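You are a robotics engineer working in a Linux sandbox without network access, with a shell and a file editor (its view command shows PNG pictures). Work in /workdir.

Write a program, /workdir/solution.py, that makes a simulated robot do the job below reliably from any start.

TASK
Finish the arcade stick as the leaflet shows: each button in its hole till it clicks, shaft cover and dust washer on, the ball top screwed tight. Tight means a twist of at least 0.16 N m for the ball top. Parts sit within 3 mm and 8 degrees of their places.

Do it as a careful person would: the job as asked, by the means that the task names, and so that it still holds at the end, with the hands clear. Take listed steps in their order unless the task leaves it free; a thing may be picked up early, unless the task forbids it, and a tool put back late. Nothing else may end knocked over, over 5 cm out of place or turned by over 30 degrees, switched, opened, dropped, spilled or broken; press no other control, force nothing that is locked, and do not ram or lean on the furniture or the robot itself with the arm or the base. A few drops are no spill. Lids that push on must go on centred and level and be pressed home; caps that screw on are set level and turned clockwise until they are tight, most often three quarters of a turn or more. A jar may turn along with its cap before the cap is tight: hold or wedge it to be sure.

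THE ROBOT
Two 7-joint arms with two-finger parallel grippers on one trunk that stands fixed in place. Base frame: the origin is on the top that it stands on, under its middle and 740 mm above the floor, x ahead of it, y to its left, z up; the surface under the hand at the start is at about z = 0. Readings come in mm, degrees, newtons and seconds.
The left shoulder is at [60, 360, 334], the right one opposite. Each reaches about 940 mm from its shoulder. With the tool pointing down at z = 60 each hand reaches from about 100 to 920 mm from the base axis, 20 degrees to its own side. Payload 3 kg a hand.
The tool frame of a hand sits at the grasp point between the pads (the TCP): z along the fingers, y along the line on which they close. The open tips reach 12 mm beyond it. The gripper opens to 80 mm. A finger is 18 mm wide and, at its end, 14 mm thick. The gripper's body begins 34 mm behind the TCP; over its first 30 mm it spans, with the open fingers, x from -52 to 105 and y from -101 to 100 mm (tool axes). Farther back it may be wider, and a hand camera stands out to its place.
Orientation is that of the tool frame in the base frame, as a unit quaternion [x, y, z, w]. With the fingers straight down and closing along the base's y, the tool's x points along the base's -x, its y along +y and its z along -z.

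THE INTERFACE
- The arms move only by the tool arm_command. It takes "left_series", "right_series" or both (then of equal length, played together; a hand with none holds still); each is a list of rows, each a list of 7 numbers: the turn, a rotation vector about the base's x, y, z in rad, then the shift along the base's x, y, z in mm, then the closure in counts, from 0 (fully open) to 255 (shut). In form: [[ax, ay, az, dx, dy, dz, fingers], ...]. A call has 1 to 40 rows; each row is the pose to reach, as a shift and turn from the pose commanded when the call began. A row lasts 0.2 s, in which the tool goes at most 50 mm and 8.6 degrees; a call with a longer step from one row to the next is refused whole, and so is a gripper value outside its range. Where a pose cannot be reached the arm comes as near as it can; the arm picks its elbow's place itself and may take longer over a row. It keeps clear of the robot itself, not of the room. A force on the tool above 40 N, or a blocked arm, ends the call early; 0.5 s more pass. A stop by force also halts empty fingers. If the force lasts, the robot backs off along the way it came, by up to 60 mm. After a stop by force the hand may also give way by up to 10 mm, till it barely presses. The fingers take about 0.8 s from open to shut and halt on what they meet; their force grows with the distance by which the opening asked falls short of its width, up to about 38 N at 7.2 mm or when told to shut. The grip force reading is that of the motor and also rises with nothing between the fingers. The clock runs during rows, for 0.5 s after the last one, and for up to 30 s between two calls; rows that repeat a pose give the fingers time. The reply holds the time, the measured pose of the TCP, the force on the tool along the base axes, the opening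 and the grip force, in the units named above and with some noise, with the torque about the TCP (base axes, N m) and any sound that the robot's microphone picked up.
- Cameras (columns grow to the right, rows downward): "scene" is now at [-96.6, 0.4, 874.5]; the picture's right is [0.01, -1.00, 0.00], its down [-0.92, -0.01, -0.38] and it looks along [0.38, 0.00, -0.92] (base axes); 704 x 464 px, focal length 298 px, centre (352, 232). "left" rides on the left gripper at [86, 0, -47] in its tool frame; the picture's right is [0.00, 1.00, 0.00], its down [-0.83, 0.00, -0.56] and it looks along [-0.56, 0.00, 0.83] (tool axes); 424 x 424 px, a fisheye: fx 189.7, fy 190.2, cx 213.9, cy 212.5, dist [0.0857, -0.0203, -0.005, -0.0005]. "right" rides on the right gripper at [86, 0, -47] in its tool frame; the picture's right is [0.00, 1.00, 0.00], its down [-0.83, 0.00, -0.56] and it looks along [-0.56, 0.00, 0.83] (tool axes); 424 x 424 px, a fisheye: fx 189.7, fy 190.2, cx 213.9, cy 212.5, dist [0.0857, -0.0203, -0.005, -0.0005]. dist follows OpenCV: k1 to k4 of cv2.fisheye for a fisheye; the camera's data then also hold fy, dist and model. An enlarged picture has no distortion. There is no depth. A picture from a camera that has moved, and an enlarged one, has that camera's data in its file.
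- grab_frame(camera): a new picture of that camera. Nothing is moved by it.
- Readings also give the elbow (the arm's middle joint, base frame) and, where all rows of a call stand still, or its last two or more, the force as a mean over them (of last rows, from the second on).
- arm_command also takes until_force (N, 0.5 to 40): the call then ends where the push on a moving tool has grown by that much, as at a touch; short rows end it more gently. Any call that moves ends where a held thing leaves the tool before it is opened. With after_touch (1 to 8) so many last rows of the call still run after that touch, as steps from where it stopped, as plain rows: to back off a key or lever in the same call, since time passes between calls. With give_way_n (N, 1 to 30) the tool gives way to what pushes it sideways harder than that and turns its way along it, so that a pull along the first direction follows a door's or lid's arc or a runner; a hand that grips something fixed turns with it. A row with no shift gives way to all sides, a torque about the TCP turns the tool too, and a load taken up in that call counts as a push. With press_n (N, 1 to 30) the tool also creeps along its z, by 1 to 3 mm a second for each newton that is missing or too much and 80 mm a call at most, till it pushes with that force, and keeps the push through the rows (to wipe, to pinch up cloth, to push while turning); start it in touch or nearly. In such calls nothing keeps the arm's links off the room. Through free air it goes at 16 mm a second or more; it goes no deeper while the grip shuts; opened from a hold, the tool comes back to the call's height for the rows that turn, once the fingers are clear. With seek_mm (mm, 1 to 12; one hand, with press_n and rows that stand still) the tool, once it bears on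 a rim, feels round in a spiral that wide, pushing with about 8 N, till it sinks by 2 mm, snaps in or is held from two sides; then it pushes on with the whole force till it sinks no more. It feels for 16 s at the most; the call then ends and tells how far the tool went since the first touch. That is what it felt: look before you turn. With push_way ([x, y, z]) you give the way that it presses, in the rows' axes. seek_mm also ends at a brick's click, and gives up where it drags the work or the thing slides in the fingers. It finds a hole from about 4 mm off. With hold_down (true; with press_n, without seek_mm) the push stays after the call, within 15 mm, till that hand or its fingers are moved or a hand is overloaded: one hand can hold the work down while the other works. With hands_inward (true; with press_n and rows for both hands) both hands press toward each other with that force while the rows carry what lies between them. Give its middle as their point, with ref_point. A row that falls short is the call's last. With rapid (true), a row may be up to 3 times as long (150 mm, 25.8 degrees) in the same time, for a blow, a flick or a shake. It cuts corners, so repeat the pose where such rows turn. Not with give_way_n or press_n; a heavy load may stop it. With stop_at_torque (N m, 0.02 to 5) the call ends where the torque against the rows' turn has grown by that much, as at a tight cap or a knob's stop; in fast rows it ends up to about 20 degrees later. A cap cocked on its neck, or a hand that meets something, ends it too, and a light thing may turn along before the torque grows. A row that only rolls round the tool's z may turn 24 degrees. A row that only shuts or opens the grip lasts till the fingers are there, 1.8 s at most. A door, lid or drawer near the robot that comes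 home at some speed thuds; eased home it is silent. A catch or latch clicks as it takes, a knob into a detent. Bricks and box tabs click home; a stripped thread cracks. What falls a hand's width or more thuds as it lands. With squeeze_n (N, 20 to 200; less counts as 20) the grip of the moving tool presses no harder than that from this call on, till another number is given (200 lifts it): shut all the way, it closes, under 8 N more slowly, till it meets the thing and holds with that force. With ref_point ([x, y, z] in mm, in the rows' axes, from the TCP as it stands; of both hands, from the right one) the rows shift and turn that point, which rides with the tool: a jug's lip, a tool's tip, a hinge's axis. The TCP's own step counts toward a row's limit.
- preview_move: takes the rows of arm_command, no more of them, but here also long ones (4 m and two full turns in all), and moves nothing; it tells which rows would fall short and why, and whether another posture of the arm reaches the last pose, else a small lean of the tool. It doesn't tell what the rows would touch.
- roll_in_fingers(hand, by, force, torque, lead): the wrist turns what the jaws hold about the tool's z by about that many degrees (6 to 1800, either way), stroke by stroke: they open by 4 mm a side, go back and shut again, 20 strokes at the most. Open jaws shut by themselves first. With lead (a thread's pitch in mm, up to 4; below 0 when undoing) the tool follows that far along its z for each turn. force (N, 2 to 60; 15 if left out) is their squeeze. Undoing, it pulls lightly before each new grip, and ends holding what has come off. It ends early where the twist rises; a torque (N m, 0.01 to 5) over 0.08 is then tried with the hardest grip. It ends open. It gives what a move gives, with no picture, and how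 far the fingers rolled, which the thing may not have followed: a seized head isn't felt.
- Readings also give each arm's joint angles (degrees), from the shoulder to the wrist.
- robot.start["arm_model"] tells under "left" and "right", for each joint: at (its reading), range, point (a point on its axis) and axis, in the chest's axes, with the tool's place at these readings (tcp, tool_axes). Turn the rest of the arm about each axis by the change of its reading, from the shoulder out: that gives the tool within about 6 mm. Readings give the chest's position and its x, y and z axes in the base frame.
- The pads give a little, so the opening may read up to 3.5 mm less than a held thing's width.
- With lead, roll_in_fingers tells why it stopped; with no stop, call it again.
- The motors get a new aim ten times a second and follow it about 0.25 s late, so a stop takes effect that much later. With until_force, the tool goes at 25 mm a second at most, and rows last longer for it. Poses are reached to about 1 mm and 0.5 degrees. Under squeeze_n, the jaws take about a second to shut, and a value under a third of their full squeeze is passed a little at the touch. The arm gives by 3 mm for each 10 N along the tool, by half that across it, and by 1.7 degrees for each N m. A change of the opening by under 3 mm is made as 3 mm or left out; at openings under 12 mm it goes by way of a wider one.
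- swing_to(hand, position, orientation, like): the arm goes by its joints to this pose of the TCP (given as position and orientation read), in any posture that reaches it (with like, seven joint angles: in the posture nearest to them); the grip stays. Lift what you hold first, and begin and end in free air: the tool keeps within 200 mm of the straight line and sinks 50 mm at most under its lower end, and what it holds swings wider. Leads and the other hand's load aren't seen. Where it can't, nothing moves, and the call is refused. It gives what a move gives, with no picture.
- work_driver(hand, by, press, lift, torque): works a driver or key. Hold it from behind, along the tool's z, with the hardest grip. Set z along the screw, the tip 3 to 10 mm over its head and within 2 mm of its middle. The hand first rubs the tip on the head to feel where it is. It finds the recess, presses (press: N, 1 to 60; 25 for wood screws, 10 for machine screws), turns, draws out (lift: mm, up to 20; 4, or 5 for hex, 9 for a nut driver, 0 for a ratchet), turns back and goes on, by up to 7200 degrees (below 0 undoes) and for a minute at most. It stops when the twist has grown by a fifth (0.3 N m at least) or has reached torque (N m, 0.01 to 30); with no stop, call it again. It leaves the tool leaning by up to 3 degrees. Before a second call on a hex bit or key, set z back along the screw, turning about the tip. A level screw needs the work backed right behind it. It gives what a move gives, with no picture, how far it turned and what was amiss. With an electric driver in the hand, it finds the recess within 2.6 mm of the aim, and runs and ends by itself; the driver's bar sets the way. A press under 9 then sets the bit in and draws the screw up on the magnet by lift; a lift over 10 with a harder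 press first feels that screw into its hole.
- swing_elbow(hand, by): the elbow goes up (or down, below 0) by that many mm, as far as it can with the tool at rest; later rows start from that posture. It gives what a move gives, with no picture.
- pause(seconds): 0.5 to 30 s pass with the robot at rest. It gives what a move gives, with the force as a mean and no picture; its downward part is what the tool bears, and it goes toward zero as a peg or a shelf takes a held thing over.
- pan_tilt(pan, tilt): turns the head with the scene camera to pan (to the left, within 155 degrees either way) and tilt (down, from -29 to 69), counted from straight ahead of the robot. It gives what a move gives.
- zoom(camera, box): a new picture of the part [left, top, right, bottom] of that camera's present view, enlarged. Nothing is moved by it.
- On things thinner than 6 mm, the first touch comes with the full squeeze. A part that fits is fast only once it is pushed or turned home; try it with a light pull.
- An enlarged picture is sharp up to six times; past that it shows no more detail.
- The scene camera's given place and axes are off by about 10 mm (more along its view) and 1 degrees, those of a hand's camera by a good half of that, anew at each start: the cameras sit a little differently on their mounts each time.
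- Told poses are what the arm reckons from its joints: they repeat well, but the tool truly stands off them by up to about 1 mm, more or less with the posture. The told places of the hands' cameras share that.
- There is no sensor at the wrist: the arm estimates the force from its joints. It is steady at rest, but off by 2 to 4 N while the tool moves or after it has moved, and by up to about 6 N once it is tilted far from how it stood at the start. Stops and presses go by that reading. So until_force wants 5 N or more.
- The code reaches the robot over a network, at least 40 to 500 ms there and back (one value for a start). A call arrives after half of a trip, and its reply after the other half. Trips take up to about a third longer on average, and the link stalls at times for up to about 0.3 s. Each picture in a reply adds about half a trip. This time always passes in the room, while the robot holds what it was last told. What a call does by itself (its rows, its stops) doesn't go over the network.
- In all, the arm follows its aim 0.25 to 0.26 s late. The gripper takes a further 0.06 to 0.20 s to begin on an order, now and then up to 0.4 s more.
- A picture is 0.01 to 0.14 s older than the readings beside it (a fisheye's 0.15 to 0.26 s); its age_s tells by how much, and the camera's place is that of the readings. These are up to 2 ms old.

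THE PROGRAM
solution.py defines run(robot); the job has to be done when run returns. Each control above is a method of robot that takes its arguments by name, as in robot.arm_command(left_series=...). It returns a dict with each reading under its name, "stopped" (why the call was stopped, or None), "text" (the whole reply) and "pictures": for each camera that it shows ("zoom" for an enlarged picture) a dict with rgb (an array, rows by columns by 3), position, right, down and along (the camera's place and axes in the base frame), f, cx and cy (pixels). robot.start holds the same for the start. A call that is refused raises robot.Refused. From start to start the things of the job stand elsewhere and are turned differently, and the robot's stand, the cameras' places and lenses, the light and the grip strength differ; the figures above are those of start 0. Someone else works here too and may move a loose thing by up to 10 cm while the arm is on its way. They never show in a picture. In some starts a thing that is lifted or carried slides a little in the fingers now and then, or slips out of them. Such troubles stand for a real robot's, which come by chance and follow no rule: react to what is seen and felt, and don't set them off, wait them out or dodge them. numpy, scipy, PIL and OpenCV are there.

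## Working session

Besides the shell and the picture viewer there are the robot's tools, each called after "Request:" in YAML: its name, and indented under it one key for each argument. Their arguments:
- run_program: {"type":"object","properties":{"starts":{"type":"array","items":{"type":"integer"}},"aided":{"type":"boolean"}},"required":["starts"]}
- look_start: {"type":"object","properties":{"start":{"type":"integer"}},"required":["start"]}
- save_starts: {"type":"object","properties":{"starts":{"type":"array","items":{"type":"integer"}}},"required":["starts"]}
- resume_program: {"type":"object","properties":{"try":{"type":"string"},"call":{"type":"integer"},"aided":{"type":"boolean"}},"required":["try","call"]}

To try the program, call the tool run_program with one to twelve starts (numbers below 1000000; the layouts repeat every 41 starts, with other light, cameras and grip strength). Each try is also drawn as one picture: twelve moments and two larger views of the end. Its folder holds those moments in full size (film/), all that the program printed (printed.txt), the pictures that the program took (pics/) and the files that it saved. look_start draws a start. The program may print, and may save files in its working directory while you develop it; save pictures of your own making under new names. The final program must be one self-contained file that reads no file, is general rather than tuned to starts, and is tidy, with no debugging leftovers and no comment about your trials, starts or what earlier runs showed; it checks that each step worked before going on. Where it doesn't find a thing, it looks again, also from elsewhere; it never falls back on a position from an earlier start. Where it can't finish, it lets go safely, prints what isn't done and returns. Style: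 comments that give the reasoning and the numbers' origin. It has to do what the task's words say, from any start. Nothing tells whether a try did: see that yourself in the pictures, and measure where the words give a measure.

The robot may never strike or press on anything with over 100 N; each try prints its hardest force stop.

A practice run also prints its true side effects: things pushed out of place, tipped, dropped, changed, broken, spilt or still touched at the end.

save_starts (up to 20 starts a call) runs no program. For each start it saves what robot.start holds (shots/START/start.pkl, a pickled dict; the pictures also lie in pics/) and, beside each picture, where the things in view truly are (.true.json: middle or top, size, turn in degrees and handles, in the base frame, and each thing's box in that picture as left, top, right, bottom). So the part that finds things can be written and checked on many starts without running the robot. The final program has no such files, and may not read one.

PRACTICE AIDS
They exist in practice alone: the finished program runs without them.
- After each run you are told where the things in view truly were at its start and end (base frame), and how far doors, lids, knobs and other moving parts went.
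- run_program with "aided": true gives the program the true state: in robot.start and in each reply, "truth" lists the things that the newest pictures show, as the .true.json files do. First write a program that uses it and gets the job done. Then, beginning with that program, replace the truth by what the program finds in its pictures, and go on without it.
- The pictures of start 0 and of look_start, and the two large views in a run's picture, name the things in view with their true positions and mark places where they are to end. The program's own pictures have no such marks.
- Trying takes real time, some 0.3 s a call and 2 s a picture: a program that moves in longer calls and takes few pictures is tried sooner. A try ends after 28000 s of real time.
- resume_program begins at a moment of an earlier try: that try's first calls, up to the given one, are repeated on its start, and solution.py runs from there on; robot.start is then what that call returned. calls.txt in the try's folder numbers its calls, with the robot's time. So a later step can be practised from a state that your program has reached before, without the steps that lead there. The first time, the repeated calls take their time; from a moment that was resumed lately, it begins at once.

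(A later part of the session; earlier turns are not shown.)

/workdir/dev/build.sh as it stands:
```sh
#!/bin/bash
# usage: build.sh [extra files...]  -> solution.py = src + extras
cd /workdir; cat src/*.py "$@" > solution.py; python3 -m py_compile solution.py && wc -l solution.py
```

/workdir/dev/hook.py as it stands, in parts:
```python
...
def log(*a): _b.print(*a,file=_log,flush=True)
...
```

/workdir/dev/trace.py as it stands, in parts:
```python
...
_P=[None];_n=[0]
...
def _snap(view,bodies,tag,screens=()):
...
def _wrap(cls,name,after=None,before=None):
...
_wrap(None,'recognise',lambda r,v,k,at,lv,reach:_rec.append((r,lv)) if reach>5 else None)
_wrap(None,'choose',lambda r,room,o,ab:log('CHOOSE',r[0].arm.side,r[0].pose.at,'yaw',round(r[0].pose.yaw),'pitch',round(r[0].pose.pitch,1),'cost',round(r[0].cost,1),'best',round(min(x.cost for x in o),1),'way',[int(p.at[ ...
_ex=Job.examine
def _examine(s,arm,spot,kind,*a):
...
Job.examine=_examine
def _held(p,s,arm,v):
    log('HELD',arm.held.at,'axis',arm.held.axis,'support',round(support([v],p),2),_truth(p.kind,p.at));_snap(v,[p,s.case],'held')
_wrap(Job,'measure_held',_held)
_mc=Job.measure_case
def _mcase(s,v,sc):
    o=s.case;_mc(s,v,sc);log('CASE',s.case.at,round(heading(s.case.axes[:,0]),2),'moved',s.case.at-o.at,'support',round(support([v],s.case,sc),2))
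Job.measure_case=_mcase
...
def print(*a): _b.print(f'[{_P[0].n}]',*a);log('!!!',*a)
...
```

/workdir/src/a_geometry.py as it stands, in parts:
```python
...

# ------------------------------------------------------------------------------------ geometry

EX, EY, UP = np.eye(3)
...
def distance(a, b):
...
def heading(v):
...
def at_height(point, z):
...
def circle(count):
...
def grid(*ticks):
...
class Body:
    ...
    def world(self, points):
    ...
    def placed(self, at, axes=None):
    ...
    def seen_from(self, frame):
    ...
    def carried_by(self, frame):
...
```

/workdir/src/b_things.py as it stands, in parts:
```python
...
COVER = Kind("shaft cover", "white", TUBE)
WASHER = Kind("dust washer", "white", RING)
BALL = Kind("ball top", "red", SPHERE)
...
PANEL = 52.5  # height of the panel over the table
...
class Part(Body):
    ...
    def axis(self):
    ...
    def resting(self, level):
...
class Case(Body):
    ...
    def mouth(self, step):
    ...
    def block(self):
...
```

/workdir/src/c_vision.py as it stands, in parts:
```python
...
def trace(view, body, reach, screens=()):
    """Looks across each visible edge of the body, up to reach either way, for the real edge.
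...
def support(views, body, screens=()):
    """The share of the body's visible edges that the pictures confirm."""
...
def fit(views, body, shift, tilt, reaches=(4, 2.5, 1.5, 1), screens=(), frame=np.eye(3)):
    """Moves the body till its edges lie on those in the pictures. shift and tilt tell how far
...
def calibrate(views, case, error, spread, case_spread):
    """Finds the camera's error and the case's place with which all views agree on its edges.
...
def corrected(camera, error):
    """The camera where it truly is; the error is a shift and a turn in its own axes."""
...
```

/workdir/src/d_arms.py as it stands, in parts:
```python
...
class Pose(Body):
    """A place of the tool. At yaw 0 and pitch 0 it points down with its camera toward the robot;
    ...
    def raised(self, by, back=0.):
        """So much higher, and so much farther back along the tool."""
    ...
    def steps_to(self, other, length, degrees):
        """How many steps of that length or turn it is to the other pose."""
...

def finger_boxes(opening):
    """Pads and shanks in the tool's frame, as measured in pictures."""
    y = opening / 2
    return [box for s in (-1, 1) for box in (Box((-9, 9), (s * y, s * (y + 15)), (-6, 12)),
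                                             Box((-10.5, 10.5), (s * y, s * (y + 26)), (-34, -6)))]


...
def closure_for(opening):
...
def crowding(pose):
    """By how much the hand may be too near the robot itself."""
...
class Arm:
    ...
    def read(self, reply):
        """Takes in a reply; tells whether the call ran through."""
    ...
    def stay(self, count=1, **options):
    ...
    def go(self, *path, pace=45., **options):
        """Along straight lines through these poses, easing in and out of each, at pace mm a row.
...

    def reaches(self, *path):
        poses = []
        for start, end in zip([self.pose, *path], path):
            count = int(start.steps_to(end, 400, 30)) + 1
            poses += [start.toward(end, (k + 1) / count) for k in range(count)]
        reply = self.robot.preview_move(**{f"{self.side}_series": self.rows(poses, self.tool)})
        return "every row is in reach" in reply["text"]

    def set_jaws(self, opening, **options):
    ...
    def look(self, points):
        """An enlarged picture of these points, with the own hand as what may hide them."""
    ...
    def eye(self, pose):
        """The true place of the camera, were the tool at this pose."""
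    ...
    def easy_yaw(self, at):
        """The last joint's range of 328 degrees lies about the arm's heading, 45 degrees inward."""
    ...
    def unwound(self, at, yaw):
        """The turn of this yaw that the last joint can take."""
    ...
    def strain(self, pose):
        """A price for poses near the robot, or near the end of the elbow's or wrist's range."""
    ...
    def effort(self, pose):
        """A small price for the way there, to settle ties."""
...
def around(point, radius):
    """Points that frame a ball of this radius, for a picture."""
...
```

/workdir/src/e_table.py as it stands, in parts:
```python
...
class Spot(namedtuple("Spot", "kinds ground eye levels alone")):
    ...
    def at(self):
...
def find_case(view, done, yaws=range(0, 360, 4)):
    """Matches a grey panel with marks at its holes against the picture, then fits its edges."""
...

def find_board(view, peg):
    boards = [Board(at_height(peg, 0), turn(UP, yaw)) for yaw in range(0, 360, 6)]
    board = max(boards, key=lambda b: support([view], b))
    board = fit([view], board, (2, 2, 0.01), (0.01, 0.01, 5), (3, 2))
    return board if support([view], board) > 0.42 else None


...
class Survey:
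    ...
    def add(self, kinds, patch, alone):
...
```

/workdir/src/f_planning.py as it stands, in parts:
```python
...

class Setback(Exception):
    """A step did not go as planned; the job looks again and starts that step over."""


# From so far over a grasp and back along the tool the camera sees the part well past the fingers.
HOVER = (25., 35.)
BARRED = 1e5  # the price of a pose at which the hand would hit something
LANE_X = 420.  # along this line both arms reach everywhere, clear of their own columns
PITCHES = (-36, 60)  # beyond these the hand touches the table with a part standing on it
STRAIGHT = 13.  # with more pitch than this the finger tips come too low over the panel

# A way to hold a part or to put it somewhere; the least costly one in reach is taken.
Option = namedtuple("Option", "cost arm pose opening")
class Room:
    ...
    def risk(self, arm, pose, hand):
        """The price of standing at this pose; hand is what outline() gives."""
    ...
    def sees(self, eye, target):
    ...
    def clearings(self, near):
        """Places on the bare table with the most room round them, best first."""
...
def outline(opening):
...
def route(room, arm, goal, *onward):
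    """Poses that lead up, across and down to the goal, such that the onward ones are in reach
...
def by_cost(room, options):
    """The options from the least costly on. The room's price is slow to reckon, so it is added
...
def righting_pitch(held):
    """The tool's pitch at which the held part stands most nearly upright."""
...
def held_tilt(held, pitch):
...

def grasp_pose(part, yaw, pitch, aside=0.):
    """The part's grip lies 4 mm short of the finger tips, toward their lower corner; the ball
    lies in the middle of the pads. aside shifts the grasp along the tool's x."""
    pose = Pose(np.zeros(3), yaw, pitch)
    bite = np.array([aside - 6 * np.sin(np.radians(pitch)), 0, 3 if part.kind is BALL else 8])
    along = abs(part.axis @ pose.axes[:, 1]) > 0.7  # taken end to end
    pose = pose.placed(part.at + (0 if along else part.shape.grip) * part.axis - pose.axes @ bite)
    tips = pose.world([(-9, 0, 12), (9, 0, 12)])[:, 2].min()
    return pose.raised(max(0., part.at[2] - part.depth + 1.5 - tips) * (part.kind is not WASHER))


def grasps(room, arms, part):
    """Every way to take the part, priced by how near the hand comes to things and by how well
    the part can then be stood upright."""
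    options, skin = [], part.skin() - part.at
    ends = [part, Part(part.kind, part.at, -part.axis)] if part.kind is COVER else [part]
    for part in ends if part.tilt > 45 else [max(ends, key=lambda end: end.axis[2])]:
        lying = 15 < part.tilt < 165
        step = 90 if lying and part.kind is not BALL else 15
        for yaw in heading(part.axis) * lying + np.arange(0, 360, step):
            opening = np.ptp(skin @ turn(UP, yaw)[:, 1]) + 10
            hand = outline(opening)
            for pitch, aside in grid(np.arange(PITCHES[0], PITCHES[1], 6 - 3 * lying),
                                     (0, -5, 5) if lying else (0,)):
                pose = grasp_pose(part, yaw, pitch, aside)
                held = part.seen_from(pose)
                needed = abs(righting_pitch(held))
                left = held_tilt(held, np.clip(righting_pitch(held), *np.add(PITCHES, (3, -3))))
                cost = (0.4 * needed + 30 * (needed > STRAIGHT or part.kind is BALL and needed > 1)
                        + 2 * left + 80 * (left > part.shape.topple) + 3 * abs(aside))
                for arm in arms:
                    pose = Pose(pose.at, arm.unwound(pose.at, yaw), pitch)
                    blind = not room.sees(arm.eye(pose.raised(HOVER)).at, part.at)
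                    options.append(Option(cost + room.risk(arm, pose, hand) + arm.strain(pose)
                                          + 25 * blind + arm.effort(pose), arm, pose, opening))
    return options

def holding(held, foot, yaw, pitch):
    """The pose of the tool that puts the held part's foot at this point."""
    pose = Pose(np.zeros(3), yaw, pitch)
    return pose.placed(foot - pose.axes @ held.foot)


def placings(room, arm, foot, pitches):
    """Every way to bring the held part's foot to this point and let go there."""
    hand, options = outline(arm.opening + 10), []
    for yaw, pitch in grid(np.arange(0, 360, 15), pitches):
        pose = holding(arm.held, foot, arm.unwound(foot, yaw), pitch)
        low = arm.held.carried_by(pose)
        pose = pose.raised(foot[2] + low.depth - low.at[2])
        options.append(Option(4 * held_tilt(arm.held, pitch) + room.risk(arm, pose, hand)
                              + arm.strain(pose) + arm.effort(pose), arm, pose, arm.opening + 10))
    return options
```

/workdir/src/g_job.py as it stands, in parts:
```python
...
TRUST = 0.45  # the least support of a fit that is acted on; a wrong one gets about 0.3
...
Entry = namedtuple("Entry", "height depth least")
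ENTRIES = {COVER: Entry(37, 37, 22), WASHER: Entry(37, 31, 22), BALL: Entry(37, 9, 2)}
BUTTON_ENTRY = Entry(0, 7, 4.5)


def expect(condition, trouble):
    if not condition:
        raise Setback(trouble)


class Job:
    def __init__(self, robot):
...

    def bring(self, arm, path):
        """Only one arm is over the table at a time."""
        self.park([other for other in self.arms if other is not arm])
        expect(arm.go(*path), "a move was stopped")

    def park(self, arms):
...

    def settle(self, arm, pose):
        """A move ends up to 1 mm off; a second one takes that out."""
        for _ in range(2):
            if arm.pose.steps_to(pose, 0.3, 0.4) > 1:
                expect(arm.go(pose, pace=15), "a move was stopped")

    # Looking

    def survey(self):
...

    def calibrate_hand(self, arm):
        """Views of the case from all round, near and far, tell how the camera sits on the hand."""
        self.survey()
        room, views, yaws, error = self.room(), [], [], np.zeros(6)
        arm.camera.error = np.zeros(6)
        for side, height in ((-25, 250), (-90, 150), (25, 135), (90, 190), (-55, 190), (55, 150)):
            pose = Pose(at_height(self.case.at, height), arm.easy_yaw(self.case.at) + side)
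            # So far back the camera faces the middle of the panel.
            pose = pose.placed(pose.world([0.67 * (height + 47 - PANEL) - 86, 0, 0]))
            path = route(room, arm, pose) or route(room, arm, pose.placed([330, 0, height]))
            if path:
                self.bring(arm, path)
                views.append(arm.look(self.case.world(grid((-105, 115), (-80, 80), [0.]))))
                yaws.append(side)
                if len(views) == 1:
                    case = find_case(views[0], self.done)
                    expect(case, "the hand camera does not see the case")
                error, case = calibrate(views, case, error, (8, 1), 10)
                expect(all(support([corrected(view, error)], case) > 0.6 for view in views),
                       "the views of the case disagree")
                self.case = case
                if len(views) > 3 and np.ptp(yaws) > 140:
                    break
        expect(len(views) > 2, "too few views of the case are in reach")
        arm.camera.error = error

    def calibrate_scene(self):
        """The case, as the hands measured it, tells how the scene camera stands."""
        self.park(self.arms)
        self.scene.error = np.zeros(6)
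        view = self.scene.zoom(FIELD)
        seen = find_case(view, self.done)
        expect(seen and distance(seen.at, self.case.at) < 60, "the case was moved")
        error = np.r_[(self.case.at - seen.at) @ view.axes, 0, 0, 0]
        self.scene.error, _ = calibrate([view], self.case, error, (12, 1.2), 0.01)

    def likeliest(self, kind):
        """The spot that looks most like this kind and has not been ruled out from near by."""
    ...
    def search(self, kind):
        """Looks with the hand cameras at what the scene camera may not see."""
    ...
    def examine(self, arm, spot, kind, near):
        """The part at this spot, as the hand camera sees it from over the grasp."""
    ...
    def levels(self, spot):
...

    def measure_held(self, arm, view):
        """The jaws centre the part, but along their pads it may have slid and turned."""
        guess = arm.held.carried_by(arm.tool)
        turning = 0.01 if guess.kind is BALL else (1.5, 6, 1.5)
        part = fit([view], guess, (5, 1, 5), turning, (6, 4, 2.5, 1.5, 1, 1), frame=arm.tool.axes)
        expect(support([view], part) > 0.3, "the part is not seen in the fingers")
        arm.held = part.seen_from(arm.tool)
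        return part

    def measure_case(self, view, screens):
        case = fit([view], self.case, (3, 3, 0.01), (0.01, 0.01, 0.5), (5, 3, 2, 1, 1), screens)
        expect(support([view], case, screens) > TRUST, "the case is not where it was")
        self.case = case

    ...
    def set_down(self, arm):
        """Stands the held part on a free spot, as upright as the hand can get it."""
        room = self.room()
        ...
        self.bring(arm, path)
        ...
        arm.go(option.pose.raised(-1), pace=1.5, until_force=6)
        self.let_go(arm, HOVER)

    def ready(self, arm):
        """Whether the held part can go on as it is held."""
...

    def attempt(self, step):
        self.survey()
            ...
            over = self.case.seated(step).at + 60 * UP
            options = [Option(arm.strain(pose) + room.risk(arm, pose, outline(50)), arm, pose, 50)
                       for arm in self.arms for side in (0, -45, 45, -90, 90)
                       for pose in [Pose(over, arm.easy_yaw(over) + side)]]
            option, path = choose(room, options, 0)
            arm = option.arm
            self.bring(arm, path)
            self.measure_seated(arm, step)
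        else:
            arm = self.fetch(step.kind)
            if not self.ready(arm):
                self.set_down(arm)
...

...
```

```bash
cd /workdir; python3 - <<'E'
def sub(f,a,b,n=1):
    s=open(f).read();assert s.count(a)>=1,(f,a);open(f,'w').write(s.replace(a,b,n))
s=open('src/f_planning.py').read()
a=s.index('def grasp_pose');b=s.index('def holding')
s=s[:a]+'''def grasp_pose(part, yaw, pitch, aside=0.):
    """The part's grip lies 4 mm short of the finger tips, toward their lower corner; a ball taken
    straight lies in the middle of the pads. aside shifts the grasp along the tool's x."""
    pose = Pose(np.zeros(3), yaw, pitch)
    bite = np.array([np.clip(aside - 6 * np.sin(np.radians(pitch)), -7, 7), 0,
                     3 if part.kind is BALL and abs(pitch) < STRAIGHT else 8])
    along = abs(part.axis @ pose.axes[:, 1]) > 0.7  # taken end to end
    pose = pose.placed(part.at + (0 if along else part.shape.grip) * part.axis - pose.axes @ bite)
    tips = pose.world([(-9, 0, 12), (9, 0, 12)])[:, 2].min()
    return pose.raised(max(0., part.at[2] - part.depth + 1.5 - tips) * (part.kind is not WASHER))


def grasps(room, arms, part):
    """Every way to take the part, priced by how well it can then be stood upright."""
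    options, skin = [], part.skin() - part.at
    ends = [part, Part(part.kind, part.at, -part.axis)] if part.kind is COVER else [part]
    for part in ends if part.tilt > 45 else [max(ends, key=lambda end: end.axis[2])]:
        lying = 15 < part.tilt < 165
        step = 90 if lying and part.kind is not BALL else 15
        for yaw, pitch, aside in grid(heading(part.axis) * lying + np.arange(0, 360, step),
                                      np.arange(PITCHES[0], PITCHES[1] + 1, 3), (0, -5, 5)):
            pose = grasp_pose(part, yaw, pitch, aside)
            held, opening = part.seen_from(pose), np.ptp(skin @ pose.axes[:, 1]) + 10
            needed = righting_pitch(held)
            left = held_tilt(held, np.clip(needed, *np.add(PITCHES, (3, -3))))
            cost = (0.4 * abs(needed) + 30 * (not goes_on(held)) + 2 * left
                    + 80 * (left > part.shape.topple) + 3 * abs(aside)
                    + 25 * (not room.sees(arms[0].eye(pose.raised(*HOVER)).at, part.at)))
            for arm in arms:
                pose = Pose(pose.at, arm.unwound(pose.at, yaw), pitch)
                options.append(Option(cost + arm.strain(pose) + arm.effort(pose), arm, pose, opening))
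    return options


'''+s[b:]
s=s.replace('''def grasp_pose(''','''def goes_on(held, leeway=0.):
    """Whether the part can go on as it is held. The ball is screwed about the tool's axis."""
    if held.kind is BALL:
        return held_tilt(held, 0) < 4 + leeway
    pitch = righting_pitch(held)
    return abs(pitch) < STRAIGHT + leeway and held_tilt(held, pitch) < 5


def grasp_pose(''',1)
s=s.replace('''def placings(room, arm, foot, pitches):''','''def placings(arm, foot, pitches):''')
s=s.replace('''    hand, options = outline(arm.opening + 10), []
''','''    options = []
''')
s=s.replace('''        options.append(Option(4 * held_tilt(arm.held, pitch) + room.risk(arm, pose, hand)
                              + arm.strain(pose) + arm.effort(pose), arm, pose, arm.opening + 10))''','''        cost = 4 * held_tilt(arm.held, pitch) + arm.strain(pose) + arm.effort(pose)
        options.append(Option(cost, arm, pose, arm.opening + 10))''')
open('src/f_planning.py','w').write(s)

f='src/g_job.py'
sub(f,'''    def bring(self, arm, path):
        """Only one arm is over the table at a time."""
        self.park([other for other in self.arms if other is not arm])
        expect(arm.go(*path), "a move was stopped")
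''','''    def other(self, arm):
        return self.arms[arm is self.arms[0]]

    def choose(self, room, options, *over):
        """The least costly option that an arm can reach, and the way to a pose so far over it."""
        failed = []
        for option in by_cost(room, options):
            _, arm, pose, _ = option
            if not any(f.arm is arm and f.pose.steps_to(pose, 30, 20) < 1
                       and crowding(f.pose) < crowding(pose) + 1 for f in failed):
                self.park([self.other(arm)])  # only one arm is over the table at a time
                path = route(room, arm, pose.raised(*over), pose)
                if path:
                    return option, path
                failed.append(option)
            if len(failed) > 40:
                break
        raise Setback("no free way is in reach")
''')
sub(f,'''    def settle(self, arm, pose):
        """A move ends up to 1 mm off; a second one takes that out."""
        for _ in range(2):
            if arm.pose.steps_to(pose, 0.3, 0.4) > 1:
                expect(arm.go(pose, pace=15), "a move was stopped")

''','')
s=open(f).read()
a=s.index('    def calibrate_hand');b=s.index('    def calibrate_scene')
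s=s[:a]+'''    def calibrate_hand(self, arm):
        """Views of the case from all round, near and far, tell how the camera sits on the hand."""
        self.survey()
        room, views, sides = self.room(), [], []
        arm.camera.error = np.zeros(6)
        for side, height in ((-25, 250), (-90, 150), (25, 135), (90, 190), (-55, 190), (55, 150)):
            pose = Pose(at_height(self.case.at, height), arm.easy_yaw(self.case.at) + side)
            # So far back the camera faces the middle of the panel.
            pose = pose.placed(pose.world([0.67 * (height + 47 - PANEL) - 86, 0, 0]))
            path = route(room, arm, pose) or route(room, arm, pose.placed([330, 0, height]))
            if path:
                arm.travel(*path)
                views.append(arm.look(self.case.world(grid((-105, 115), (-80, 80), [0.]))))
                sides.append(side)
                if len(views) > 3 and np.ptp(sides) > 140:
                    break
        error, case = calibrate(views, *rough_calibration(views, self.case), (8, 1), 10)
        expect(all(support([corrected(view, error)], case) > 0.6 for view in views),
               "the views of the case disagree")
        arm.camera.error, self.case = error, case

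'''+s[b:]
a=s.index('    def measure_case');b=s.index('    def attempt')
s=s[:a]+'''    def measure_case(self, arm, step, screens):
        """The step's seat alone shows too few edges, so the nearest button holes are in view too."""
        view = arm.look(np.vstack([around(self.case.mouth(step), 45),
                                   self.case.world((10, -7, 0) + 35 * circle(8))]))
        case = fit([view], self.case, (3, 3, 0.01), (0.01, 0.01, 0.5), (5, 3, 2, 1, 1), screens)
        expect(support([view], case, screens) > TRUST, "the case is not where it was")
        self.case = case

    def measure_seated(self, arm, step):
        """How far the step's part stands over its seat."""
        self.measure_case(arm, step, [self.case.seated(step)])
        seated = self.case.seated(step)
        view = arm.look(around(seated.at, 40))
        part = fit([view], seated, (0.4, 0.4, 8), 1, (6, 4, 2, 1, 1), [self.case.block()])
        self.at_seat = support([view], part, [self.case.block()]) > TRUST
        expect(self.at_seat, f"the {step.kind.name} is not at its seat")
        return part.at[2] - seated.at[2]

    # Handling

    def fetch(self, kind):
        """Finds a part of this kind, grips and lifts it; gives the arm that holds it."""
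        spot = self.likeliest(kind) or self.search(kind)
        room, arm = self.room(without=spot), None
        part = Part(kind, spot.at).resting(spot.levels[0])
        for _ in range(5):
            option, path = self.choose(room, grasps(room, self.arms, part), *HOVER)
            if option.arm is arm and arm.pose.steps_to(path[-1], 15, 16) < 1:
                break
            arm = option.arm
            arm.closure = closure_for(option.opening)
            arm.travel(*path)
            part = self.examine(arm, spot, kind, part)
        else:
            raise Setback(f"the views of the {kind.name} disagree")
        arm.closure = closure_for(option.opening)
        arm.travel(path[-1], option.pose.raised(HOVER[0]), pace=15)
        arm.go(option.pose, pace=3, until_force=8)
        expect(distance(arm.pose.at, option.pose.at) < 2.5, "the fingers met something")
        # The thin cover and washer get the lightest grip there is.
        arm.set_jaws(0, squeeze_n=20 if kind.shape.bore else 200)
        expect(arm.opening > 5, f"the {kind.name} is not between the fingers")
        held = part.seen_from(arm.tool)
        arm.held = held.placed(held.at * [1, 0, 1])
        self.spots = [other for other in self.spots if other is not spot]
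        arm.travel(arm.pose.raised(HOVER[0]), arm.pose.raised(*HOVER), pace=20)
        return arm

    def let_go(self, arm, rise):
        arm.held = None
        arm.set_jaws(arm.opening + 10)
        arm.travel(arm.pose.raised(rise), pace=15)

    def set_down(self, arm):
        """Stands the held part on a free spot, as upright as the hand can get it."""
        room = self.room()
        best = np.clip(righting_pitch(arm.held), *PITCHES)
        pitches = best - np.sign(best) * np.arange(0, min(abs(best), 12) + 0.1, 3)
        options = [option for place in room.clearings(arm.pose.at)
                   for option in placings(arm, place, pitches)]
        option, path = self.choose(room, options, 30)
        arm.travel(*path)
        arm.go(option.pose.raised(8), pace=10, until_force=8)
        arm.go(option.pose.raised(-1), pace=1.5, until_force=6)
        self.let_go(arm, 60)

    def put_on(self, arm, step):
        """Lowers the held part into its hole or over the shaft."""
        def pitch():
            return 0. if step.kind is BALL else righting_pitch(arm.held)

        entry, room = ENTRIES.get(step.kind, BUTTON_ENTRY), self.room()
        foot = self.case.mouth(step) + (entry.height - entry.depth) * UP
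        arm.travel(*self.choose(room, placings(arm, foot, [pitch()]), entry.depth + 22)[1])
        for tries_left in (2, 1, 0):
            self.measure_case(arm, step, [self.measure_held(arm)])
            expect(goes_on(arm.held, leeway=8), "the part has turned in the fingers")
            pose = holding(arm.held, self.case.mouth(step) + entry.height * UP, arm.pose.yaw, pitch())
            arm.travel(pose.raised(4), pace=10)
            # A chamfer that draws the part to the middle ends the first push early.
            for _ in range(2):
                if arm.go(pose.raised(-entry.depth), pace=1.2, until_force=8):
                    break
            if pose.at[2] - arm.pose.at[2] < entry.least and not tries_left:
                arm.stay(3, press_n=8, seek_mm=4, push_way=[0, 0, -1])
            expect(arm.opening > 5, "the part slipped")
            if pose.at[2] - arm.pose.at[2] > entry.least:
                self.at_seat = True
                return
            arm.travel(pose.raised(22), pace=10)
        raise Setback(f"the {step.kind.name} does not go on")

    def press_home(self, arm, step):
        """Shut fingers press the button in. Its tabs hold it 5 mm over its seat and give at under
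        16 N; the arm yields 3 mm for each 10 N, so an aim 1 mm under the seat makes 20 N."""
        for under in (1, 3, 5):
            arm.set_jaws(0, squeeze_n=20)
            home = Pose(self.case.seated(step).at + (step.kind.shape.top + TIPS) * UP, arm.pose.yaw)
            arm.go(home.raised(9), pace=4, until_force=8)
            arm.go(home.raised(-under), pace=1.2, until_force=30)
            clicked = "snap" in arm.text or "click" in arm.text
            arm.travel(home.raised(32), pace=15)
            if self.measure_seated(arm, step) < (2.5 if clicked else 1.2):
                return
        self.at_seat = False
        raise Setback(f"the {step.kind.name} does not click home")

    def screw_tight(self, arm, step):
        for _ in range(6):
            centred = Pose(self.case.seated(step).at + 6 * UP, arm.easy_yaw(self.case.at))
            arm.read(self.robot.roll_in_fingers(hand=arm.side, by=1800, torque=0.25, lead=1))
            if "rose to the torque" in arm.text:
                break
            arm.travel(Pose(centred.at, arm.pose.yaw), pace=10)
        arm.held, arm.closure = None, closure_for(arm.opening)
        arm.go(arm.pose.raised(40))
        self.measure_seated(arm, step)

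'''+s[b:]
s=s.replace('''    def measure_held(self, arm, view):
        """The jaws centre the part, but along their pads it may have slid and turned."""
        guess = arm.held.carried_by(arm.tool)
''','''    def measure_held(self, arm):
        """The jaws centre the part, but along their pads it may have slid and turned."""
        view = arm.look(around(arm.tool.world(arm.held.at), 36))
        guess = arm.held.carried_by(arm.tool)
''')
s=s.replace('''            options = [Option(arm.strain(pose) + room.risk(arm, pose, outline(50)), arm, pose, 50)
''','''            options = [Option(arm.strain(pose), arm, pose, 50)
''')
s=s.replace('''            option, path = choose(room, options, 0)
            arm = option.arm
            self.bring(arm, path)
''','''            option, path = self.choose(room, options, 0)
            arm = option.arm
            arm.travel(*path)
''')
s=s.replace("if not self.ready(arm):","if not goes_on(arm.held, leeway=8):")
s=s.replace("self.let_go(arm, HOVER)","self.let_go(arm, 60)")
s=s.replace('''def expect(condition, trouble):
    if not condition:
        raise Setback(trouble)


''','')
s=s.replace("BUTTON_ENTRY = Entry(0, 7, 4.5)","BUTTON_ENTRY = Entry(0, 7, 3)")
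open(f,'w').write(s)
sub('src/f_planning.py','''class Setback(Exception):
    """A step did not go as planned; the job looks again and starts that step over."""


''','')
sub('src/a_geometry.py','''# ------------------------------------------------------------------------------------ geometry
''','''
class Setback(Exception):
    """A step did not go as planned; the job looks again and starts that step over."""


def expect(condition, trouble):
    if not condition:
        raise Setback(trouble)


# ------------------------------------------------------------------------------------ geometry
''')
sub('src/d_arms.py','''    def reaches(self, *path):''','''    def travel(self, *path, pace=45.):
        """A move through free air, with whatever is held."""
        expect(self.go(*path, pace=pace), "a move was stopped")
        expect(self.held is None or self.opening > 5, "the part slipped from the fingers")

    def reaches(self, *path):''')
sub('src/d_arms.py','''def finger_boxes(opening):''','''TIPS = 12.  # how far the fingers reach beyond the tool's point


def finger_boxes(opening):''')
sub('src/d_arms.py','(s * y, s * (y + 15)), (-6, 12))','(s * y, s * (y + 15)), (-6, TIPS))')
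sub('src/f_planning.py','[(-9, 0, 12), (9, 0, 12)]','[(-9, 0, TIPS), (9, 0, TIPS)]')
sub('src/e_table.py','''def find_board(''','''def rough_calibration(views, case):
    """A hand camera's shift misplaces the case by a step that turns with the hand. So views from
    several sides give a first guess of both: the case, and the camera's error."""
    yaws = heading(case.axes[:, 0]) + np.arange(-8, 9, 4)
    found = [(view, seen) for view in views for seen in [find_case(view, case.done, yaws)] if seen]
    expect(len(found) > 2, "the hand camera sees the case from too few sides")
    rows = np.vstack([np.hstack([np.eye(2), -view.axes[:2]]) for view, _ in found])
    answer = np.linalg.lstsq(rows, np.ravel([seen.at[:2] for _, seen in found]), rcond=0.01)[0]
    return found[0][1].placed(at_height(answer, PANEL)), np.r_[answer[2:], 0, 0, 0]


def find_board(''')
E
cat > dev/t8.py <<'E'
exec(open('/workdir/dev/lib.py').read())
import time
for r in ('017_start0','017_start4','017_start11','017_start12'):
    V=views(r);ks=sorted(V)
    L=[V[k] for k in ks if V[k]['side']=='left'][:4];R=[V[k] for k in ks if V[k]['side']=='right'][:4]
    for S in (L,R):
        if len(S)<3: continue
        t=time.time();vs=[d['view'] for d in S];print(r,[d['n'] for d in S],[d['tool'].at.round() for d in S])
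        try:
            c,e=rough_calibration(vs,S[0]['case']);e2,c2=calibrate(vs,c,e,(8,1),10)
            print('  ',c.at,e[:3],'->',c2.at,e2[:3],np.degrees(e2[3:]),[round(support([corrected(v,e2)],c2),2) for v in vs],round(time.time()-t,1))
        except Setback as x: print(x)
E
python3 dev/t8.py
```

```text
017_start0 [6, 9, 12, 15] [array([365.,  41., 250.]), array([331., -14., 150.]), array([319., -14., 135.]), array([283.,  -8., 190.])]
   [319.58 -14.76  52.5 ] [2.95 2.05 2.03] -> [319.61 -14.82  52.5 ] [ 1.58  3.54 -0.88] [-0.15  0.31  0.53] [np.float64(0.78), np.float64(0.85), np.float64(0.85), np.float64(0.89)] 0.7
017_start0 [21, 24, 27, 30] [array([297., -96., 250.]), array([308., -22., 151.]), array([320., -16., 135.]), array([357., -10., 190.])]
   [319.75 -15.18  52.5 ] [1.62 4.62 3.24] -> [319.76 -15.26  52.5 ] [ 0.87 -0.5  10.12] [-0.09  0.2   0.24] [np.float64(0.85), np.float64(0.9), np.float64(0.86), np.float64(0.81)] 0.7
017_start4 [7, 10, 13, 16] [array([221.,  30., 250.]), array([177., -20., 150.]), array([170., -13., 135.]), array([330.,   0., 190.])]
   [170.45 -13.46  52.5 ] [-0.17 -2.7  -1.27] -> [170.54 -13.97  52.5 ] [ 0.93  0.65 -8.14] [-0.36 -0.13 -0.58] [np.float64(0.82), np.float64(0.88), np.float64(0.87), np.float64(0.91)] 0.7
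017_start4 [22, 25, 29, 32] [array([162., -92., 250.]), array([162., -25., 150.]), array([171., -15., 135.]), array([204.,   3., 190.])]
   [170.49 -13.66  52.5 ] [-0.06  5.58  4.72] -> [170.56 -13.82  52.5 ] [ 2.17  0.87 11.63] [ 0.   -0.58 -0.27] [np.float64(0.86), np.float64(0.93), np.float64(0.94), np.float64(0.84)] 0.7
017_start11 [6, 9, 12, 15] [array([351., 112., 250.]), array([324.,  49., 150.]), array([313.,  44., 135.]), array([276.,  47., 190.])]
   [313.03  42.32  52.5 ] [4.53 5.25 3.99] -> [312.95  42.34  52.5 ] [ 5.66  0.88 11.24] [ 0.19 -0.32 -0.04] [np.float64(0.79), np.float64(0.83), np.float64(0.86), np.float64(0.88)] 0.7
017_start11 [21, 24, 27, 30] [array([294., -31., 250.]), array([298.,  38., 150.]), array([313.,  40., 135.]), array([348.,  50., 191.])]
   [311.56  41.47  52.5 ] [-2.24  1.08  0.86] -> [311.52  41.28  52.5 ] [-4.09 -1.23  4.31] [0.08 0.49 0.06] [np.float64(0.84), np.float64(0.89), np.float64(0.87), np.float64(0.74)] 0.7
017_start12 [6, 9, 12, 15] [array([368., 141., 250.]), array([370.,  69., 150.]), array([355.,  62., 135.]), array([318.,  60., 190.])]
   [355.46  60.55  52.5 ] [0.83 8.22 4.99] -> [355.53  60.59  52.5 ] [ 0.84  1.31 14.  ] [-0.27  0.01 -0.11] [np.float64(0.78), np.float64(0.84), np.float64(0.9), np.float64(0.85)] 0.7
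017_start12 [21, 24, 32, 35] [array([317.,  -4., 250.]), array([345.,  71., 150.]), array([316.,  -4., 250.]), array([345.,  71., 150.])]
   [356.44  61.41  52.5 ] [-1.66 -9.48 -6.45] -> [355.96  60.88  52.5 ] [ -3.39  -6.56 -12.24] [-0.05  0.39  0.5 ] [np.float64(0.83), np.float64(0.88), np.float64(0.82), np.float64(0.89)] 0.7
```

```bash
cd /workdir; python3 - <<'E'
def sub(f,a,b,n=1):
    s=open(f).read();assert s.count(a)>=1,(f,a);open(f,'w').write(s.replace(a,b,n))
f='dev/trace.py'
s=open(f).read()
a=s.index("_wrap(None,'choose'");b=s.index("_ex=Job.examine")
s=s[:a]+"_wrap(Job,'choose',lambda r,s,room,o,*ab:log('CHOOSE',r[0].arm.side,r[0].pose.at,'yaw',round(r[0].pose.yaw),'pitch',round(r[0].pose.pitch,1),'cost',round(r[0].cost,1),'best',round(min(x.cost for x in o),1),'crowd',round(crowding(r[0].pose),1),'way',[int(p.at[2]) for p in r[1]]))\n"+s[b:]
s=s.replace("def _held(p,s,arm,v):\n","def _held(p,s,arm):\n    v=_last[0]\n")
s=s.replace("""def _mcase(s,v,sc):
    o=s.case;_mc(s,v,sc);log(""","""def _mcase(s,arm,st,sc):
    o=s.case
    try: _mc(s,arm,st,sc)
    finally: v=_last[0];_snap(v,[s.case],'case',sc);log(""")
open(f,'w').write(s)
E
cat > dev/x3.py <<'E'
def _ball(): return [(o['centre'],o['tilt'],o['yaw']) for o in _P[0].truth if 'ball' in o['name']]
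def main(job):
    for arm in job.arms: job.calibrate_hand(arm)
    job.calibrate_scene();job.survey()
    if abs(job.case.at[0]-320)<3:
        arm=job.arms[1];room=job.room();place=next(room.clearings(np.array([400,-300,0])));log('PLACE',place)
        arm.closure=closure_for(45)
        for pitch in (-36,-30,57,63):
            opts=[Option(arm.strain(p)+arm.effort(p),arm,p,45) for y in range(0,360,15) for p in [Pose(at_height(place,34),arm.unwound(place,y),pitch)]]
            o,path=job.choose(room,opts,30);arm.travel(*path,o.pose.raised(3))
            arm.go(o.pose.raised(-23),pace=1,until_force=6);log('TOUCH',pitch,arm.pose.at,arm.pose.pitch,arm.force)
            arm.go(arm.pose.raised(60))
    for pitch in (42,48,-30,45,20):
        job.survey();log('BALL',_ball())
        arm=job.fetch(BALL);o=job.other(arm)
        hold,look=(Pose([360,90*a.sign,220],-90*a.sign,-60) for a in (arm,o))
        path=route(job.room(),arm,hold);log('ROUTE',path and len(path));arm.travel(*path)
        path=route(job.room(),o,look);log('ROUTE',path and len(path));o.travel(*path)
        at=arm.tool.world(arm.held.at)
        o.look(around(at,26));arm.look(around(at,26));log('BALL',_ball())
        job.park([o])
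        arm.held=Part(BALL,arm.held.at,Pose(np.zeros(3),0,pitch).axes.T@UP)
        job.set_down(arm);at=arm.pose.at-[0,0,60]
        for k in range(2):
            arm.look(around(at,50));log('BALL down',pitch,round(arm.pose.pitch),_ball());job.robot.pause(seconds=8)
E
dev/build.sh dev/hook.py dev/trace.py dev/x3.py
```

```text
1595 solution.py
```

Request:
run_program:
  starts: [0,6,18,9]
  aided: true

```text
start 0: the program crashed; ended at 115 s after 48 calls; force stops 0; side effects: none; picture: runs/020_start0/film.png
truly, at the start (base frame, mm): arcade stick case middle [320.0, -15.0, 45.0], turned -90.0 degrees; shaft cover middle [296.0, 224.0, 14.0], turned -127.0 degrees; dust washer middle [387.0, 227.0, 23.0], turned -93.0 degrees; large blue button middle [421.0, -183.0, 14.0], turned 77.0 degrees; large yellow button middle [450.0, -5.0, 14.0], turned -53.0 degrees; large red button middle [310.0, -309.0, 14.0], turned 80.0 degrees; large green button middle [100.0, -134.0, 14.0], turned -18.0 degrees; large red button middle [170.0, 7.0, 14.0], turned 39.0 degrees; large blue button middle [254.0, -249.0, 14.0], turned 54.0 degrees; small orange button middle [84.0, 91.0, 14.0], turned 175.0 degrees; ball top middle [170.0, 98.0, 16.0], turned 23.0 degrees; arcade stick leaflet middle [597.0, -45.0, 133.0], turned -87.0 degrees; hard drive middle [408.0, 317.0, 54.0], turned -90.0 degrees; hard drive middle [408.0, 355.0, 54.0], turned -90.0 degrees; hard drive middle [408.0, 393.0, 54.0], turned -90.0 degrees; hard drive middle [408.0, 431.0, 54.0], turned -90.0 degrees
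truly, at the end (base frame, mm): arcade stick case middle [320.0, -15.0, 45.0], turned -90.0 degrees; shaft cover middle [296.0, 224.0, 14.0], turned -127.0 degrees; dust washer middle [387.0, 227.0, 23.0], turned -93.0 degrees; large blue button middle [421.0, -183.0, 14.0], turned 77.0 degrees; large yellow button middle [450.0, -5.0, 14.0], turned -53.0 degrees; large red button middle [310.0, -309.0, 14.0], turned 80.0 degrees; large green button middle [100.0, -134.0, 14.0], turned -18.0 degrees; large red button middle [170.0, 7.0, 14.0], turned 39.0 degrees; large blue button middle [254.0, -249.0, 14.0], turned 54.0 degrees; small orange button middle [84.0, 91.0, 14.0], turned 175.0 degrees; ball top middle [170.0, 98.0, 16.0], turned 23.0 degrees; arcade stick leaflet middle [597.0, -45.0, 133.0], turned -87.0 degrees; server frame middle [320.0, 635.0, 25.0], turned -90.0 degrees; drive spacer middle [465.0, 635.0, 10.0], turned -90.0 degrees; hard drive middle [408.0, 431.0, 54.0], turned -90.0 degrees; game server leaflet middle [619.0, 635.0, 133.0], turned -90.0 degrees
Traceback (most recent call last):
  File "solution.py", line 1567, in run
    try: main(job)
         ~~~~^^^^^
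  File "solution.py", line 1580, in main
    o,path=job.choose(room,opts,30);arm.travel(*path,o.pose.raised(3))
           ~~~~~~~~~~^^^^^^^^^^^^^^
  File "solution.py", line 1528, in g
    t=_t.process_time();r=f(*a,**k)
                          ~^^^^^^^^
  File "solution.py", line 1195, in choose
    raise Setback("no free way is in reach")
<run_path>.Setback: no free way is in reach

start 6: the program ran to its end; ended at 474 s after 178 calls; force stops 0; side effects: none; picture: runs/020_start6/film.png
truly, at the start (base frame, mm): arcade stick case middle [270.0, 35.0, 45.0], turned -90.0 degrees; shaft cover middle [404.0, 174.0, 14.0], turned -5.0 degrees; dust washer middle [297.0, 283.0, 23.0], turned -89.0 degrees; large blue button middle [270.0, -175.0, 14.0], turned -177.0 degrees; large yellow button middle [219.0, 243.0, 14.0], turned 73.0 degrees; large red button middle [175.0, -196.0, 14.0], turned 117.0 degrees; large green button middle [148.0, 4.0, 14.0], turned 158.0 degrees; large red button middle [250.0, -290.0, 14.0], turned 152.0 degrees; large blue button middle [403.0, 2.0, 14.0], turned -49.0 degrees; small orange button middle [187.0, 308.0, 14.0], turned 112.0 degrees; ball top middle [421.0, 214.0, 16.0], turned 160.0 degrees; hard drive middle [358.0, 443.0, 54.0], turned -90.0 degrees; hard drive middle [358.0, 481.0, 54.0], turned -90.0 degrees; hard drive middle [358.0, 405.0, 54.0], turned -90.0 degrees; arcade stick leaflet middle [545.0, 42.0, 133.0], turned -89.0 degrees; hard drive middle [358.0, 367.0, 54.0], turned -90.0 degrees
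truly, at the end (base frame, mm): arcade stick case middle [270.0, 35.0, 45.0], turned -90.0 degrees; shaft cover middle [404.0, 174.0, 14.0], turned -5.0 degrees; dust washer middle [297.0, 283.0, 23.0], turned -89.0 degrees; large blue button middle [270.0, -175.0, 14.0], turned -177.0 degrees; large yellow button middle [219.0, 243.0, 14.0], turned 73.0 degrees; large red button middle [175.0, -196.0, 14.0], turned 117.0 degrees; large green button middle [148.0, 4.0, 14.0], turned 158.0 degrees; large red button middle [250.0, -290.0, 14.0], turned 152.0 degrees; large blue button middle [403.0, 2.0, 14.0], turned -49.0 degrees; small orange button middle [187.0, 308.0, 14.0], turned 112.0 degrees; ball top middle [473.0, -339.0, 16.0], turned 108.0 degrees; arcade stick leaflet middle [545.0, 42.0, 133.0], turned -89.0 degrees; hard drive middle [358.0, 481.0, 54.0], turned -90.0 degrees; server frame middle [270.0, 685.0, 25.0], turned -90.0 degrees; game server leaflet middle [569.0, 685.0, 133.0], turned -90.0 degrees; drive spacer middle [415.0, 685.0, 10.0], turned -90.0 degrees

start 18: the program ran to its end; ended at 469 s after 184 calls; force stops 0; side effects: none; picture: runs/020_start18/film.png
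truly, at the start (base frame, mm): arcade stick case middle [271.0, -80.0, 45.0], turned -91.0 degrees; dust washer middle [268.0, 170.0, 23.0], turned -77.0 degrees; large blue button middle [263.0, -271.0, 14.0], turned 106.0 degrees; large yellow button middle [158.0, 128.0, 14.0], turned -124.0 degrees; large red button middle [101.0, -26.0, 14.0], turned 72.0 degrees; large green button middle [50.0, -183.0, 14.0], turned -165.0 degrees; large red button middle [349.0, -279.0, 14.0], turned 102.0 degrees; large blue button middle [131.0, -180.0, 14.0], turned -144.0 degrees; small orange button middle [389.0, 98.0, 14.0], turned -110.0 degrees; ball top middle [396.0, 240.0, 15.0], turned 145.0 degrees; arcade stick leaflet middle [526.0, -65.0, 133.0], turned -92.0 degrees; hard drive middle [358.0, 317.0, 54.0], turned -90.0 degrees; hard drive middle [358.0, 355.0, 54.0], turned -90.0 degrees; hard drive middle [358.0, 393.0, 54.0], turned -90.0 degrees; peg board middle [295.0, 153.0, 13.0], turned -77.0 degrees; antenna middle [284.0, 311.0, 47.0], turned -90.0 degrees
truly, at the end (base frame, mm): arcade stick case middle [271.0, -80.0, 45.0], turned -91.0 degrees; dust washer middle [268.0, 170.0, 23.0], turned -77.0 degrees; large blue button middle [263.0, -271.0, 14.0], turned 106.0 degrees; large yellow button middle [158.0, 128.0, 14.0], turned -124.0 degrees; large red button middle [101.0, -26.0, 14.0], turned 72.0 degrees; large green button middle [50.0, -183.0, 14.0], turned -165.0 degrees; large red button middle [349.0, -279.0, 14.0], turned 102.0 degrees; large blue button middle [131.0, -180.0, 14.0], turned -144.0 degrees; small orange button middle [389.0, 98.0, 14.0], turned -110.0 degrees; ball top middle [544.0, 299.0, 17.0], turned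 -108.0 degrees; hard drive middle [358.0, 317.0, 54.0], turned -90.0 degrees; hard drive middle [358.0, 355.0, 54.0], turned -90.0 degrees; hard drive middle [358.0, 393.0, 54.0], turned -90.0 degrees; hard drive middle [358.0, 431.0, 54.0], turned -90.0 degrees; antenna middle [284.0, 311.0, 47.0], turned -90.0 degrees; antenna middle [284.0, 349.0, 47.0], turned -90.0 degrees

start 9: the program crashed; ended at 87 s after 39 calls; force stops 0; side effects: none; picture: runs/020_start9/film.png
truly, at the start (base frame, mm): arcade stick case middle [287.0, 31.0, 45.0], turned 8.0 degrees; shaft cover middle [456.0, 192.0, 14.0], turned -151.0 degrees; dust washer middle [339.0, 243.0, 23.0], turned -87.0 degrees; large blue button middle [240.0, -238.0, 14.0], turned -172.0 degrees; large yellow button middle [182.0, 234.0, 14.0], turned 108.0 degrees; large red button middle [455.0, -335.0, 14.0], turned 158.0 degrees; large green button middle [300.0, -240.0, 14.0], turned 102.0 degrees; large red button middle [366.0, -204.0, 14.0], turned 71.0 degrees; large blue button middle [227.0, -134.0, 14.0], turned -89.0 degrees; small orange button middle [61.0, 81.0, 14.0], turned 122.0 degrees; ball top middle [107.0, 251.0, 16.0], turned 2.0 degrees; hard drive middle [408.0, 355.0, 54.0], turned -90.0 degrees; hard drive middle [408.0, 317.0, 54.0], turned -90.0 degrees; hard drive middle [408.0, 393.0, 54.0], turned -90.0 degrees; hard drive middle [408.0, 431.0, 54.0], turned -90.0 degrees; antenna middle [334.0, 349.0, 47.0], turned -90.0 degrees
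truly, at the end (base frame, mm): arcade stick case middle [287.0, 31.0, 45.0], turned 8.0 degrees; shaft cover middle [456.0, 192.0, 14.0], turned -151.0 degrees; dust washer middle [339.0, 243.0, 23.0], turned -87.0 degrees; large blue button middle [240.0, -238.0, 14.0], turned -172.0 degrees; large yellow button middle [182.0, 234.0, 14.0], turned 108.0 degrees; large red button middle [455.0, -335.0, 14.0], turned 158.0 degrees; large green button middle [300.0, -240.0, 14.0], turned 102.0 degrees; large red button middle [366.0, -204.0, 14.0], turned 71.0 degrees; large blue button middle [227.0, -134.0, 14.0], turned -89.0 degrees; small orange button middle [61.0, 81.0, 14.0], turned 122.0 degrees; ball top middle [107.0, 251.0, 16.0], turned 2.0 degrees; arcade stick leaflet middle [605.0, 105.0, 133.0], turned -93.0 degrees; peg board middle [362.0, 222.0, 13.0], turned -87.0 degrees
Traceback (most recent call last):
  File "solution.py", line 1567, in run
    try: main(job)
         ~~~~^^^^^
  File "solution.py", line 1585, in main
    arm=job.fetch(BALL);o=job.other(arm)
  File "solution.py", line 1326, in fetch
    part = self.examine(arm, spot, kind, part)
  File "solution.py", line 1543, in _examine
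    try: return _ex(s,arm,spot,kind,*a)
                ~~~^^^^^^^^^^^^^^^^^^^^
  File "solution.py", line 1276, in examine
    raise Setback(f"no {kind.name} is at {spot.at[:2].round()}")
<run_path>.Setback: no ball top is at [ 366. -203.]
```

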